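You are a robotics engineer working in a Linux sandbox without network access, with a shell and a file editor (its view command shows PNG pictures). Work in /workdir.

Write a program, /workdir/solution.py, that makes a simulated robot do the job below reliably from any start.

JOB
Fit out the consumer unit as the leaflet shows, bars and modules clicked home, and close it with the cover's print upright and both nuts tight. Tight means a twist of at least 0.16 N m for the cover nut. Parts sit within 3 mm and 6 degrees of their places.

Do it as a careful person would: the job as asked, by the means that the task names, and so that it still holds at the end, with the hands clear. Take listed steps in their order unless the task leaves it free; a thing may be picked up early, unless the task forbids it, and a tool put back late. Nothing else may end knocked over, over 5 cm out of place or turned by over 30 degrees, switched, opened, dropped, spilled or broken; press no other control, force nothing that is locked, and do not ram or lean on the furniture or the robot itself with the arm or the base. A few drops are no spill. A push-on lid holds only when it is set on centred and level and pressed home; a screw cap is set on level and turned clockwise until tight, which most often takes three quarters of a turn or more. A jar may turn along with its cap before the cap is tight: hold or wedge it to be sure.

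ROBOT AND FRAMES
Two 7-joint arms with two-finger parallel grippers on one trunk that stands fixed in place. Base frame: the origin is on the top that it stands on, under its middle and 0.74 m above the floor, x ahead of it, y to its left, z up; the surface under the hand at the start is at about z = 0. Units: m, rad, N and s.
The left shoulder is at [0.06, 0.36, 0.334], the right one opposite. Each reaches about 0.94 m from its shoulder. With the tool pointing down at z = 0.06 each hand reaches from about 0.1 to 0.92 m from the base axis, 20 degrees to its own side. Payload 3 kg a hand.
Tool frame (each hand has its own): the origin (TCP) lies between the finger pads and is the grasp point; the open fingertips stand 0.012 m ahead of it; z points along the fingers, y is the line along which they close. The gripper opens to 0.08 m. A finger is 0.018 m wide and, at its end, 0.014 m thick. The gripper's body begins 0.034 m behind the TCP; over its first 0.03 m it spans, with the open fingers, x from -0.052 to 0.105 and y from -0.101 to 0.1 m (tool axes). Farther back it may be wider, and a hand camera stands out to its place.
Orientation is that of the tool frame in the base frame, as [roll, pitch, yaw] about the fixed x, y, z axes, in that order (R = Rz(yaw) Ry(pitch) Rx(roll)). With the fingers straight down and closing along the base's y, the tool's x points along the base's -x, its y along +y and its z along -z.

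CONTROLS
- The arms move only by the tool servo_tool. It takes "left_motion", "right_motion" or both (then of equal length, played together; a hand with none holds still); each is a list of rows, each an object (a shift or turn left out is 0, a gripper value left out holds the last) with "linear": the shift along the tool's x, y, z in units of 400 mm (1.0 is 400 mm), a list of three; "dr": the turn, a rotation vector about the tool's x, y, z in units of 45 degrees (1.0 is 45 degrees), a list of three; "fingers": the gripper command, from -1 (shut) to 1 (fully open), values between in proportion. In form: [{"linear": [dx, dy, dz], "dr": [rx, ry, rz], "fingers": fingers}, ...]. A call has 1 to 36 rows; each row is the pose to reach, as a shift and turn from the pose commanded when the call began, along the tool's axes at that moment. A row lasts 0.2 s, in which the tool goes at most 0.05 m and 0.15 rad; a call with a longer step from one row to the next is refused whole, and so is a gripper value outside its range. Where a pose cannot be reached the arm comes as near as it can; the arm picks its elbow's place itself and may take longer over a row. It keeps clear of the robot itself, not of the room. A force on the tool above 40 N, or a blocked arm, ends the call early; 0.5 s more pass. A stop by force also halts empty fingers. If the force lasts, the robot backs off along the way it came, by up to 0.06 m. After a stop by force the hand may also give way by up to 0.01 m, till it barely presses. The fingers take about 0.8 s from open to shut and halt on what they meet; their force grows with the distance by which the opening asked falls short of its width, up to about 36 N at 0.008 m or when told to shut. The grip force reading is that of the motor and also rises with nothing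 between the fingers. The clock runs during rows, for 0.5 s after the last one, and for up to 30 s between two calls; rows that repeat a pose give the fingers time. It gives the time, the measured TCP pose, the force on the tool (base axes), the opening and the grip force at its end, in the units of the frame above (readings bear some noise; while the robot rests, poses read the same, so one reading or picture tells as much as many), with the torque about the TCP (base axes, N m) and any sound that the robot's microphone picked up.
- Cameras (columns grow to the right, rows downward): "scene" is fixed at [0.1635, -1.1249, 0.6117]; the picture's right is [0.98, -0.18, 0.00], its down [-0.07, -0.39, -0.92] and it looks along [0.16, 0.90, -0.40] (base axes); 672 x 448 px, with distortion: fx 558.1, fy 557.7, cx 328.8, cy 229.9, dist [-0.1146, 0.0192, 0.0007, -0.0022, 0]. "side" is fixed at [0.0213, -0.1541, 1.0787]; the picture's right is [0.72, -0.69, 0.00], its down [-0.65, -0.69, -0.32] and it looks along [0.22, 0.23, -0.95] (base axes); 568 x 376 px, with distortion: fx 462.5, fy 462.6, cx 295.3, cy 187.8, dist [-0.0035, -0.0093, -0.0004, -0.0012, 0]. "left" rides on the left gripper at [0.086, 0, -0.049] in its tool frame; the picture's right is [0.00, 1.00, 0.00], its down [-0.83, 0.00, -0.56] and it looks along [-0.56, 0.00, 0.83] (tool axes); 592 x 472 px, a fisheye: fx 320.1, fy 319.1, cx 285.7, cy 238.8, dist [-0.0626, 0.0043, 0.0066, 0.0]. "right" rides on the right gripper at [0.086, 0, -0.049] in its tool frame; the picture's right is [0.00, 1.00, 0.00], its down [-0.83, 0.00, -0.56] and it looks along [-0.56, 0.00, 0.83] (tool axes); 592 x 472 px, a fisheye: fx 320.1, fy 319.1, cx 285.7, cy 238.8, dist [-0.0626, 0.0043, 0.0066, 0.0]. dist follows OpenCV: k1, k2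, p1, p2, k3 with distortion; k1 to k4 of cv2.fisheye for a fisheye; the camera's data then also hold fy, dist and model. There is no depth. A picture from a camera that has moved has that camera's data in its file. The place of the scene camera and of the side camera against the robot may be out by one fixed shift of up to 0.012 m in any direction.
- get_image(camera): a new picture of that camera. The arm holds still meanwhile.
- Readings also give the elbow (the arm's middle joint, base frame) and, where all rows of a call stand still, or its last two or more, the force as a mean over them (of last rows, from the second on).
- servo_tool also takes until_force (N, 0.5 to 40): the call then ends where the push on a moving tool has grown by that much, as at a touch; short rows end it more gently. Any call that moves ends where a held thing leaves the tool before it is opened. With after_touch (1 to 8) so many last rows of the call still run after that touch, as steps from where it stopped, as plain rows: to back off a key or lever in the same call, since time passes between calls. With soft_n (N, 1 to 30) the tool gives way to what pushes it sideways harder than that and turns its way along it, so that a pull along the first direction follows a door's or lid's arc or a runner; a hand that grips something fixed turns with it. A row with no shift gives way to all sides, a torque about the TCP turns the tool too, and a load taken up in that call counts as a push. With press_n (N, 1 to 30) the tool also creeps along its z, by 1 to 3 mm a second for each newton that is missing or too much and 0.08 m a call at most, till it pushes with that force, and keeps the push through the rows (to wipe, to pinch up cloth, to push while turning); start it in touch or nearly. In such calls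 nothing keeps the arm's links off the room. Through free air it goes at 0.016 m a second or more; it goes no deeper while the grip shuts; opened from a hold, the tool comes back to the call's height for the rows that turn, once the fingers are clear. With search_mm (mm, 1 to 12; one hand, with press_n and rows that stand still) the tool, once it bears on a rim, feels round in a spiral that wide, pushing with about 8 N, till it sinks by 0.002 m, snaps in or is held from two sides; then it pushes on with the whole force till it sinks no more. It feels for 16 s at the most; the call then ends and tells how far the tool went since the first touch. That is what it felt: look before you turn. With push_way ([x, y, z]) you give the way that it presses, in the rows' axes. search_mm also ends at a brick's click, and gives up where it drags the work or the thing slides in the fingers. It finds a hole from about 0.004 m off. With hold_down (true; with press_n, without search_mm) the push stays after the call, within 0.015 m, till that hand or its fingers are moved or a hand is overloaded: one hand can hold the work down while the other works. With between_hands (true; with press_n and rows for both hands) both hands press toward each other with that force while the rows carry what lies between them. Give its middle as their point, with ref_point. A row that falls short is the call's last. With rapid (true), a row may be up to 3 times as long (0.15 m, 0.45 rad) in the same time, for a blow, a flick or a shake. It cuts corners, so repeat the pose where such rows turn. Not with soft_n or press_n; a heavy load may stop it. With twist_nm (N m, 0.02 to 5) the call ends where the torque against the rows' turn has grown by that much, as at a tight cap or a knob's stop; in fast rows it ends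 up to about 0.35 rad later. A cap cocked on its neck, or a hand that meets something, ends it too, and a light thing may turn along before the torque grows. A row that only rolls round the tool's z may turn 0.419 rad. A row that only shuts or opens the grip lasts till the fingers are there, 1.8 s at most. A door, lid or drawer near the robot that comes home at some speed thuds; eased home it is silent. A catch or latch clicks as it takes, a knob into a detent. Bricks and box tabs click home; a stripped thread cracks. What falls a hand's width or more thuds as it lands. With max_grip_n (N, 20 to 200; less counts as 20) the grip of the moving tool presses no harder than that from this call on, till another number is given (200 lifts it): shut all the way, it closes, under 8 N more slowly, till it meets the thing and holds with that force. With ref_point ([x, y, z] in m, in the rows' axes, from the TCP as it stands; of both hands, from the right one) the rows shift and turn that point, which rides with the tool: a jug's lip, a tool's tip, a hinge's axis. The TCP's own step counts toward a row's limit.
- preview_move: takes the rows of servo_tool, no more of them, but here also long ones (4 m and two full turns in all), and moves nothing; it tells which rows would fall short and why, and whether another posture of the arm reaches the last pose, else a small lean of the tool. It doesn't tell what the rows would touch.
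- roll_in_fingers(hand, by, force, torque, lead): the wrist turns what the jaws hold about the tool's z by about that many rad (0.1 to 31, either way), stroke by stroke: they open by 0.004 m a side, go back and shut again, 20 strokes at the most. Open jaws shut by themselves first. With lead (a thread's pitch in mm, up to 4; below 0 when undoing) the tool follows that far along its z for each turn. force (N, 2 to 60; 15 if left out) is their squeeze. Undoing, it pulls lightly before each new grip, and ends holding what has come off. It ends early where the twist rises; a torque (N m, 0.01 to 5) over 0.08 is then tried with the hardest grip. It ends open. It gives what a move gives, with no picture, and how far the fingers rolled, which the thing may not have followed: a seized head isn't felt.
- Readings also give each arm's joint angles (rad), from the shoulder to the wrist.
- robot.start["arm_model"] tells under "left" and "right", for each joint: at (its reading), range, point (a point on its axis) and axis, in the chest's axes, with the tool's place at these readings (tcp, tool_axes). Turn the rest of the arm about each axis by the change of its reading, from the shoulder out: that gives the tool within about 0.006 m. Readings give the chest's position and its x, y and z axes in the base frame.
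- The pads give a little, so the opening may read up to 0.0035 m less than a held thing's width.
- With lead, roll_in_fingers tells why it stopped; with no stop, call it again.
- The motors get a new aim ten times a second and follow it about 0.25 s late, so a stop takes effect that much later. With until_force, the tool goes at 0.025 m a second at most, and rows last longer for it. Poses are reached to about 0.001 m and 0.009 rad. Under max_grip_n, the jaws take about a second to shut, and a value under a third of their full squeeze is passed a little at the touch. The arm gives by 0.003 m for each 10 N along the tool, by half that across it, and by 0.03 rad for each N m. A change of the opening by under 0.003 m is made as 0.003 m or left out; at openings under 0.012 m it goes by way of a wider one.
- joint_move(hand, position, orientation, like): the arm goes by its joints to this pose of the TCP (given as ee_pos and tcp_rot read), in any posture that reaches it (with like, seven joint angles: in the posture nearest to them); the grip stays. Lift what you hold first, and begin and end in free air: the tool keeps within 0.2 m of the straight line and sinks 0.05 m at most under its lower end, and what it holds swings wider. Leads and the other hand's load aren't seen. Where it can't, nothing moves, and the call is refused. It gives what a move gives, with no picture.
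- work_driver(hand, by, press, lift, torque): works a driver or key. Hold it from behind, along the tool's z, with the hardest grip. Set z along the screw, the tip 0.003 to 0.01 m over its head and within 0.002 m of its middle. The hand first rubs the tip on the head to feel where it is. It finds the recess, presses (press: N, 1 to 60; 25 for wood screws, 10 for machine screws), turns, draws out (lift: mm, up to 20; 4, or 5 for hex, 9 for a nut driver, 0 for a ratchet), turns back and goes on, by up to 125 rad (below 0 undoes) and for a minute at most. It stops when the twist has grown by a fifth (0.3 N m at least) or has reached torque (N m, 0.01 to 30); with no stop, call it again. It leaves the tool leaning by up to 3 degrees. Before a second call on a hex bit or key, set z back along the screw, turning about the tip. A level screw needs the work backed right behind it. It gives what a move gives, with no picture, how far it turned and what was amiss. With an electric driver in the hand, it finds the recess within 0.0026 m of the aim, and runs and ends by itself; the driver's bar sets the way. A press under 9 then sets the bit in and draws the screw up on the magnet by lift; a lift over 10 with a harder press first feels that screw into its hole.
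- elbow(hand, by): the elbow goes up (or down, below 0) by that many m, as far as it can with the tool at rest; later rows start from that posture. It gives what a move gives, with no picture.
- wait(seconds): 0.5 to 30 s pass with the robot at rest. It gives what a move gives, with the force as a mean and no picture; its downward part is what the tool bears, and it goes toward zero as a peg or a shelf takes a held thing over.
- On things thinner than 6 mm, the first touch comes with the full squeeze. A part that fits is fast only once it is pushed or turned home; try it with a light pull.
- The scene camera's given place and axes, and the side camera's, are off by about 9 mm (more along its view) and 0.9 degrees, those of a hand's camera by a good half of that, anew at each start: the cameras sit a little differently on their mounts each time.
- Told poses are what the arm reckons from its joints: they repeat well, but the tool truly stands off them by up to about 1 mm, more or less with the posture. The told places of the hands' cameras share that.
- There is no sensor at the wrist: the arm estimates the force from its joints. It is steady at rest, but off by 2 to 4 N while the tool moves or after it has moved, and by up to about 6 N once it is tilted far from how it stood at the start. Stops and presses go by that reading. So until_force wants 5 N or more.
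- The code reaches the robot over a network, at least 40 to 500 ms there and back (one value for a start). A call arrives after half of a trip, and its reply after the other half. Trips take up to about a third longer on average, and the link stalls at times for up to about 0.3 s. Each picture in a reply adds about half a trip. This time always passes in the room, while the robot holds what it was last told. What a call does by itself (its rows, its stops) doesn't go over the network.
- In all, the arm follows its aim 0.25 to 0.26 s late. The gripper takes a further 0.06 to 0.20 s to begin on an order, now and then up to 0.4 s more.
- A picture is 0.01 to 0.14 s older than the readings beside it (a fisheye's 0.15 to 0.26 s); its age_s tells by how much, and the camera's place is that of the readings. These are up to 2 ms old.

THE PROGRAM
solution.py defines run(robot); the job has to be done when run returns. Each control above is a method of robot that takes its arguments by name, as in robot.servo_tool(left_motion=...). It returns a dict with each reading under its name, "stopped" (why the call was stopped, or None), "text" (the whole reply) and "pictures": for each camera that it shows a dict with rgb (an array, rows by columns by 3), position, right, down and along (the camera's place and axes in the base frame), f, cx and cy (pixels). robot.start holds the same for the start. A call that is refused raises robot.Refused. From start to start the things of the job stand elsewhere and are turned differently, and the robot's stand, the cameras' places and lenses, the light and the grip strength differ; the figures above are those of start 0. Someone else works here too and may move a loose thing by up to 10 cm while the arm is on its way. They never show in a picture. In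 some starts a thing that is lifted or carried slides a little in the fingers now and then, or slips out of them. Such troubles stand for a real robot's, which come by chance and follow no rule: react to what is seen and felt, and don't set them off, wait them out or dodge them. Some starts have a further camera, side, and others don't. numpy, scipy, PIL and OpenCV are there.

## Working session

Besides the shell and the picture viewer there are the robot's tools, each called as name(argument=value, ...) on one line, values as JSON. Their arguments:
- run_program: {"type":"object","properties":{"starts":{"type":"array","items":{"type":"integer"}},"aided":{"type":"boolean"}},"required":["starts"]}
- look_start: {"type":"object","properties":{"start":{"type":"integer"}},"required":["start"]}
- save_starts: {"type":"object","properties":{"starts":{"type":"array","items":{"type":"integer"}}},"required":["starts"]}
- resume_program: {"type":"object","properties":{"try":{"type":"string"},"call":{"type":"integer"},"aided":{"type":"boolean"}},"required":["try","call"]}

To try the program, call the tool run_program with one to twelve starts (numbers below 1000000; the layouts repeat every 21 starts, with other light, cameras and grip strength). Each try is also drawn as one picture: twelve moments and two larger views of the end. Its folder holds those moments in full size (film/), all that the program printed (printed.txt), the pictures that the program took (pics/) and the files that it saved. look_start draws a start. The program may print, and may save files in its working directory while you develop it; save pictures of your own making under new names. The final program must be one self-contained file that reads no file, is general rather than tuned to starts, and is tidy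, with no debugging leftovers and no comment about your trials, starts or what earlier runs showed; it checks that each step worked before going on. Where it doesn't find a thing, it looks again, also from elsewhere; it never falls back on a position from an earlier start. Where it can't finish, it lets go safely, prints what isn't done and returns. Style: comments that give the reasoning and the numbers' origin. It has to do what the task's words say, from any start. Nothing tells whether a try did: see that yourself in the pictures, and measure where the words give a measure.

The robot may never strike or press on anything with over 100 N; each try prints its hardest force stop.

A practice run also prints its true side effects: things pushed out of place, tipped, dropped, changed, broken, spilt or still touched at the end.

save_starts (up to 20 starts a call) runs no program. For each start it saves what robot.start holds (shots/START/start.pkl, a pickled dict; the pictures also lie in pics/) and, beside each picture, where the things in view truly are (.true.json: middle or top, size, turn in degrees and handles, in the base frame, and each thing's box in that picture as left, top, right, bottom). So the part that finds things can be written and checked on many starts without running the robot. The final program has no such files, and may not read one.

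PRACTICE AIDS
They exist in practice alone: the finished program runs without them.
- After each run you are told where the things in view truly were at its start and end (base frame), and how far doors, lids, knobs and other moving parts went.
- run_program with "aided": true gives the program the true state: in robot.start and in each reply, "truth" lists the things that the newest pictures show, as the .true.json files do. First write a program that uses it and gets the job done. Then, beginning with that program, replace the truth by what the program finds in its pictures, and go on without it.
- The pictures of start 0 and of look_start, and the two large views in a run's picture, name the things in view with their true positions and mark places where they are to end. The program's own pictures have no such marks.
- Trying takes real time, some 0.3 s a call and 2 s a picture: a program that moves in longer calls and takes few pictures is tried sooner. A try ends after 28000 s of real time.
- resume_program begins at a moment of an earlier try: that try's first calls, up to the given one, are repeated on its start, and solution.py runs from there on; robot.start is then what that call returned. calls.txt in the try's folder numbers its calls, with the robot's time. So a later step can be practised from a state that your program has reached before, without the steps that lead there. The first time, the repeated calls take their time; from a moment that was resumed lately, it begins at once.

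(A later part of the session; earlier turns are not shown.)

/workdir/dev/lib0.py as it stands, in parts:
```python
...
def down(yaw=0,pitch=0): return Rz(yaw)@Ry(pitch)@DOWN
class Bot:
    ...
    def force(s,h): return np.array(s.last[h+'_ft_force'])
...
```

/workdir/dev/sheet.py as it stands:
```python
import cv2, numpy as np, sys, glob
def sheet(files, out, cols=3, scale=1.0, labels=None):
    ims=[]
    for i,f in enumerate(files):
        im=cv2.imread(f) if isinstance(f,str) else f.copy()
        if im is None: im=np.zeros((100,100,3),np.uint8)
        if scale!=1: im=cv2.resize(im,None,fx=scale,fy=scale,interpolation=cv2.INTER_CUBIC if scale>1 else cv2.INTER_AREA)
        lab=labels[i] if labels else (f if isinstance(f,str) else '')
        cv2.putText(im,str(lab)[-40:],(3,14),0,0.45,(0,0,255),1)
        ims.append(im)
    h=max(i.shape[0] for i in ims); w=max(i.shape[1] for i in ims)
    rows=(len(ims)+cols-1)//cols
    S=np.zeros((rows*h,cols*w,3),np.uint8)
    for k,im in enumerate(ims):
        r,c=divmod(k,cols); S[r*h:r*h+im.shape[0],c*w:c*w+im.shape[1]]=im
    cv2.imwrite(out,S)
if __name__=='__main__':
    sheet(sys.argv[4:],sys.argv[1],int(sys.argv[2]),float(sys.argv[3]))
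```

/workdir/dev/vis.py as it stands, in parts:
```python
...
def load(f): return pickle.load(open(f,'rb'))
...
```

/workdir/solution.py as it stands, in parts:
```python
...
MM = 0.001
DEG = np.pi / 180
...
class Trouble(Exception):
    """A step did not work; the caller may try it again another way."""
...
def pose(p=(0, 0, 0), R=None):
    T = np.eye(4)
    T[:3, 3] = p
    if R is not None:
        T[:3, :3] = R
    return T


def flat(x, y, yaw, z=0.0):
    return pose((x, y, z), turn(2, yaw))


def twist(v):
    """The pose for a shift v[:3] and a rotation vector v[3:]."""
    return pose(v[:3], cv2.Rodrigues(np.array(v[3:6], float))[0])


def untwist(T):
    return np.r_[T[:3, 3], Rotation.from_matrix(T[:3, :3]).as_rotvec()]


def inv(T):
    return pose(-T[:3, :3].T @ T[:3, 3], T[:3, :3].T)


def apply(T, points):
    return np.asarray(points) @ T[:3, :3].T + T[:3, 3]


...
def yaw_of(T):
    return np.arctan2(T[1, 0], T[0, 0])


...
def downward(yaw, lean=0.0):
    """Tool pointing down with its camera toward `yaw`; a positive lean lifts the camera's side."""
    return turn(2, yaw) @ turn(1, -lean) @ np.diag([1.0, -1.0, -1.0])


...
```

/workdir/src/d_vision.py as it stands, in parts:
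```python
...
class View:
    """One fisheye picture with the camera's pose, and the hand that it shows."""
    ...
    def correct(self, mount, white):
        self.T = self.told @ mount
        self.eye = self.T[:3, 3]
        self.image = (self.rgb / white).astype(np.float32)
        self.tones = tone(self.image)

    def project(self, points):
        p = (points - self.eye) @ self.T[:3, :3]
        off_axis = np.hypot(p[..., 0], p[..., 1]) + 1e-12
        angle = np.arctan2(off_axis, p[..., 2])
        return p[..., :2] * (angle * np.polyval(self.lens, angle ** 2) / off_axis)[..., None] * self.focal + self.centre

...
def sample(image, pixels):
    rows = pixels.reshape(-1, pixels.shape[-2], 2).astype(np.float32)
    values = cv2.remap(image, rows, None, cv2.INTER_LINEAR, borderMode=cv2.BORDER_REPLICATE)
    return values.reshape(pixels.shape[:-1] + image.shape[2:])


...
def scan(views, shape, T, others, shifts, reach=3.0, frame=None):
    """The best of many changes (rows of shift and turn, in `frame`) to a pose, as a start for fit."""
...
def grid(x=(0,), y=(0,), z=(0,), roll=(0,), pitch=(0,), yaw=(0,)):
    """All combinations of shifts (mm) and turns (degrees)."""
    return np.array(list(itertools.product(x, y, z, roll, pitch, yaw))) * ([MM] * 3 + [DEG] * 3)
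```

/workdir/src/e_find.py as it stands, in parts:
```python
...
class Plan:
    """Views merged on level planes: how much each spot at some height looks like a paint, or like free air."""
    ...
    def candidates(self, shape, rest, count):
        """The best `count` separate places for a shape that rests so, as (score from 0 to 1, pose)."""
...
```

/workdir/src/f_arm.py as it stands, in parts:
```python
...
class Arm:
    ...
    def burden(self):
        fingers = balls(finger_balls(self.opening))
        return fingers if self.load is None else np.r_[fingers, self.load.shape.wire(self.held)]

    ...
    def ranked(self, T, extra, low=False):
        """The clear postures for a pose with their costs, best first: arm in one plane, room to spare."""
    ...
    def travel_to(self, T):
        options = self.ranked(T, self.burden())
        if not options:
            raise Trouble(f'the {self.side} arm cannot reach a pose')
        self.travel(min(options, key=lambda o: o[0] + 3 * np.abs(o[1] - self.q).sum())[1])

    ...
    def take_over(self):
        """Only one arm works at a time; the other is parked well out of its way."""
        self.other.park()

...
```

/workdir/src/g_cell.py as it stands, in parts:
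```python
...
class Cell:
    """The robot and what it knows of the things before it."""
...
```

```bash
cd /workdir; cat > src/h_survey.py <<'EOF'


# ---------------------------------------------------------------- looking round

CAMERA, GAZE = np.array([0.086, 0, -0.049]), np.array([-0.56, 0, 0.83])  # in the tool frame, as the robot's data give them
AREA = (0.08, -0.70), (0.68, 0.70)  # the part of the table that the hands can work on
# Camera places for the left arm (mirrored for the right): each spot of AREA is seen from at least three.
LOOKOUTS = [(0.40, 0.10), (0.22, 0.08), (0.25, 0.27), (0.42, 0.30), (0.44, 0.50), (0.24, 0.50)]


def viewpoint(target, distance, yaw, lean):
    R = downward(yaw, lean)
    return pose(np.asarray(target) - R @ (CAMERA + distance * GAZE), R)


def look_from(arm, poses):
    """A view from the first of some poses that the arm can get to."""
    for T in poses:
        if arm.ranked(T, arm.burden()):
            arm.travel_to(T)
            return arm.look()
    raise Trouble(f'the {arm.side} arm cannot get to a place to look from')


def look_down(arm, x, y, height=0.33):
    """With the camera's side toward the arm's own base and leaning by 34 degrees, the camera looks straight down."""
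    inward = np.arctan2(arm.chain.shoulder[1] - y, arm.chain.shoulder[0] - x)
    return look_from(arm, (viewpoint((x, y, height + dz), 0, inward + swing * DEG, lean * DEG)
                           for dz in (0, 0.06) for lean in (30, 15, 45) for swing in (0, 45, -45)))


def find_unit(cell):
    """The strip and the pockets make the unit unmistakable. Most of each view is wood, which gives a first white."""
    for arm, x, y in ((cell.left, 0.34, 0.05), (cell.left, 0.34, 0.3), (cell.right, 0.34, -0.05), (cell.right, 0.34, -0.3)):
        arm.take_over()
        view = look_down(arm, x, y, 0.38)
        arm.white = np.median(view.rgb[view.clear > 0], axis=0) / PAINT['wood']
        view.correct(arm.mount, arm.white)
        T = Plan([view], *AREA).candidates(SHAPES['unit'], WORLD, 1)[0][1]
        T, support = fit([view], SHAPES['unit'], T, [], (0.005, 0.005, 0.005, 0.01, 0.01, 0.05))
        if support > 0.6:
            return flat(*T[:2, 3], yaw_of(T))
    raise Trouble('the consumer unit is nowhere to be seen')


def floor_colour(view, unit):
    """The colour of the case's floor, in the free lanes on both sides of the rail."""
    points = np.array([(x, y, 15) for x in range(-110, 111, 5) for y in (-40, -35, -30, 30, 35, 40)]) * MM
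    pixels = view.project(apply(unit, points))[None]
    return np.median(sample(view.rgb, pixels)[sample(view.clear, pixels) > 0], axis=0)


def calibrate(arm):
    """Find how the camera sits on the hand: the unit must come out level and in one place from every side."""
    cell, shape = arm.cell, SHAPES['unit']
    middle, yaw = apply(cell.unit, (0, 0, 0.02)), yaw_of(cell.unit)
    views = [look_from(arm, (viewpoint(middle, distance + far, yaw + (side + swing) * DEG, lean * DEG)
                             for far in (0, 0.04, 0.08) for swing in (0, 20, -20)))
             for side, distance, lean in ((0, 0.21, 0), (-45, 0.27, 30), (-90, 0.21, 5), (-135, 0.27, 30), (180, 0.21, 0))]
    for rounds in range(2):
        arm.white = np.median([floor_colour(view, cell.unit) for view in views], axis=0)
        sights = []
        for view in views:
            view.correct(arm.mount, arm.white)
            T = scan([view], shape, cell.unit, [], grid(x=range(-14, 15, 2), y=range(-14, 15, 2), yaw=(-2, 0, 2)))
            T, support = fit([view], shape, T, [], [0.006] * 3 + [0.02] * 3, (7, 5, 3, 2, 1.5))
            if support > 0.7:
                sights.append((view.told, inv(view.T) @ T))
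        if len(sights) < 4:
            raise Trouble(f'the {arm.side} camera does not see the unit well enough')

        def misses(v):
            # The arm's poses are good to about 0.5 mm and 0.004 rad; the mount is off by about 6 mm and 0.01 rad.
            off = [untwist(inv(cell.unit @ flat(*v[6:])) @ told @ twist(v[:6]) @ seen) for told, seen in sights]
            return np.r_[(np.array(off) / ([0.0005] * 3 + [0.004] * 3)).ravel(), v[:6] / ([0.006] * 3 + [0.01] * 3)]

        v = least_squares(misses, np.zeros(9), loss='soft_l1', x_scale=0.001).x
        arm.mount, cell.unit = twist(v[:6]), cell.unit @ flat(*v[6:])
    return views


def sweep(arm, shift=0.0):
    return [look_down(arm, x + shift, (y + shift) * np.sign(arm.chain.shoulder[1])) for x, y in LOOKOUTS]
EOF
cat > dev/hook.py <<'EOF'


# ================================================================ development aids
import pickle, time, base64, zlib
np.set_printoptions(precision=4, suppress=True, linewidth=200)
_N = {'call': 0, 'view': 0, 'clock': 0}
_look, _call = Arm.look, Cell.call
def _fmt(T): return f'{(T[:3,3]*1000).round(1)} yaw {yaw_of(T)/DEG:.1f} tilt {np.arccos(min(1,abs(T[2,2])))/DEG:.1f}'
def call(self, control, **a):
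    r = _call(self, control, **a); _N['call'] += 1; _N['clock'] = r['clock']
    side = a.get('hand') or ('left' if 'left_motion' in a else 'right' if 'right_motion' in a else None)
    if side and (VERBOSE or r['stopped'] or r.get('heard')):
        arm = getattr(self, side)
        print(f"   [{r['clock']:.0f}s] {control} {side[0]} {_fmt(arm.tool)} F {arm.force.round(1)} M {arm.torque.round(2)} w {arm.opening*1000:.1f}", r.get('heard') or '', r['stopped'] or '')
    return r
def look(self):
    self.cell.call('wait', seconds=0.5)
    p = self.cell.robot.get_image(camera=self.side)['pictures'][self.side]
    v = View(p, self.tool, self.opening, self.mount, self.white); v.n = _N['view']; _N['view'] += 1
    q = {k: x for k, x in p.items() if k != 'rgb'}
    cv2.imwrite(f'v{v.n:03d}.png', p['rgb'][..., ::-1])
    c = self.cell
    pickle.dump(dict(pic=q, tool=self.tool, opening=self.opening, mount=self.mount, white=self.white, side=self.side, unit=c.unit, q=self.q,
                     things=[(t.kind, t.T, t.seated) for t in c.things], load=self.load and (self.load.kind, self.held)), open(f'v{v.n:03d}.pkl', 'wb'))
    if VERBOSE: print(f'   view {v.n} {self.side}')
    return v
Arm.look, Cell.call = look, call
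VERBOSE = False
EOF
cat > dev/m1.py <<'EOF'
def run(robot):
    cell = Cell(robot)
    t0=time.time()
    cell.unit = find_unit(cell); print('unit', _fmt(cell.unit), cell.left.white)
    for arm in cell.arms:
        arm.take_over()
        calibrate(arm); print(arm.side, untwist(arm.mount)*1000, arm.white, _fmt(cell.unit), _N, time.process_time())
        sweep(arm); print(_N, time.process_time())
    pickle.dump(dict(unit=cell.unit, **{a.side: (a.mount, a.white) for a in cell.arms}), open('cal.pkl', 'wb'))
EOF
cat > dev/mk.sh <<'EOF'
#!/bin/bash
cd /workdir; cat src/[a-y]_*.py dev/hook.py "$@" > solution.py; python3 -m py_compile solution.py && python3 -m pyflakes solution.py 2>/dev/null
exit 0
EOF
chmod +x dev/mk.sh; dev/mk.sh dev/m1.py
```

```text
(no output)
```

run_program(starts=[0], aided=true)

```text
start 0: the program ran to its end; ended at 119 s after 72 calls; force stops 0; side effects: none; picture: runs/010_start0/film.png
truly, at the start (base frame, m): cable inlet middle [0.166, 0.137, 0.012], turned -92.0 degrees; cable inlet middle [0.208, 0.014, 0.012], turned -101.0 degrees; comb busbar middle [0.485, -0.17, 0.015], turned -90.0 degrees; consumer unit cover middle [0.396, 0.43, 0.028], turned -83.0 degrees; neutral bar middle [0.164, 0.264, 0.011], turned -122.0 degrees; earth bar middle [0.252, 0.406, 0.011], turned -110.0 degrees; red main switch middle [0.376, -0.231, 0.037], turned -92.0 degrees; yellow trip switch middle [0.394, -0.103, 0.037], turned -107.0 degrees; purple marked breaker middle [0.251, -0.254, 0.037], turned -94.0 degrees; blue marked breaker middle [0.224, -0.096, 0.037], turned -100.0 degrees; blue marked breaker middle [0.137, -0.246, 0.037], turned -113.0 degrees; black marked breaker middle [0.259, -0.199, 0.037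], turned -97.0 degrees; green marked breaker middle [0.25, -0.321, 0.037], turned -65.0 degrees; green marked breaker middle [0.282, -0.149, 0.037], turned -80.0 degrees; stair timer module middle [0.393, -0.168, 0.035], turned -98.0 degrees; blank module middle [0.402, -0.306, 0.033], turned -99.0 degrees
truly, at the end (base frame, m): cable inlet middle [0.166, 0.137, 0.012], turned -92.0 degrees; cable inlet middle [0.208, 0.014, 0.012], turned -101.0 degrees; comb busbar middle [0.485, -0.17, 0.015], turned -90.0 degrees; consumer unit cover middle [0.396, 0.43, 0.028], turned -83.0 degrees; neutral bar middle [0.164, 0.264, 0.011], turned -122.0 degrees; earth bar middle [0.252, 0.406, 0.011], turned -110.0 degrees; red main switch middle [0.376, -0.231, 0.037], turned -92.0 degrees; yellow trip switch middle [0.394, -0.103, 0.037], turned -107.0 degrees; purple marked breaker middle [0.251, -0.254, 0.037], turned -94.0 degrees; blue marked breaker middle [0.224, -0.096, 0.037], turned -100.0 degrees; blue marked breaker middle [0.137, -0.246, 0.037], turned -113.0 degrees; black marked breaker middle [0.259, -0.199, 0.037], turned -97.0 degrees; green marked breaker middle [0.25, -0.321, 0.037], turned -65.0 degrees; green marked breaker middle [0.282, -0.149, 0.037], turned -80.0 degrees; stair timer module middle [0.393, -0.168, 0.035], turned -98.0 degrees; blank module middle [0.402, -0.306, 0.033], turned -99.0 degrees
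unit [356.1  99.4   0. ] yaw -90.1 tilt 0.0 [170.     182.3529 193.1034]
left [ 4.645   5.0781  2.3432 10.2328 -2.1628 -1.5533] [159.4492 164.1826 146.4082] [360.1 100.6   0. ] yaw -90.0 tilt 0.0 {'call': 13, 'view': 6, 'clock': 29.7} 5.455922347
{'call': 25, 'view': 12, 'clock': 57.0} 5.868663261
right [ 1.9873 -2.351  -0.7671  7.1665  4.2554 -5.9496] [152.6899 156.4844 138.3359] [360.1  98.7   0. ] yaw -90.1 tilt 0.0 {'call': 37, 'view': 17, 'clock': 88.0} 9.262893101
{'call': 49, 'view': 23, 'clock': 118.0} 9.675271248
```

```bash
cd /workdir; ls runs/010_start0 | head -70 | tr '\n' ' '; cat > dev/rv.py <<'EOF'
exec(open("/workdir/dev/vis.py").read())
def RV(run,n,cal=None):
    d=load(f'{run}/v{n:03d}.pkl'); p=dict(d['pic'],rgb=cv2.imread(f'{run}/v{n:03d}.png')[...,::-1])
    m,w=cal[d['side']] if cal else (d['mount'],d['white'])
    v=View(p,d['tool'],d['opening'],m,w); v.d=d; return v
def R(k): return sorted(glob.glob(f'/workdir/runs/{k:03d}_*'))[0]
EOF
python3 dev/sheet.py view/a.png 6 0.55 runs/010_start0/v0??.png
python3 - <<'EOF'
s=open('/workdir/src/h_survey.py').read()
s=s.replace("""        arm.white = np.median(view.rgb[view.clear > 0], axis=0) / PAINT['wood']
""","""        colours = view.rgb[view.clear > 0]
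        blueness = colours[:, 2] / (colours[:, 0] + 1)
        arm.white = np.median(colours[blueness < np.percentile(blueness, 40)], axis=0) / PAINT['wood']
""").replace("Most of each view is wood, which gives a first white.","The least blue part of a view is wood: a first white.")
open('/workdir/src/h_survey.py','w').write(s)
EOF
dev/mk.sh dev/m1.py
```

```text
cal.pkl calls.txt film film.png pics printed.txt solution.py v000.pkl v000.png v001.pkl v001.png v002.pkl v002.png v003.pkl v003.png v004.pkl v004.png v005.pkl v005.png v006.pkl v006.png v007.pkl v007.png v008.pkl v008.png v009.pkl v009.png v010.pkl v010.png v011.pkl v011.png v012.pkl v012.png v013.pkl v013.png v014.pkl v014.png v015.pkl v015.png v016.pkl v016.png v017.pkl v017.png v018.pkl v018.png v019.pkl v019.png v020.pkl v020.png v021.pkl v021.png v022.pkl v022.png 
```

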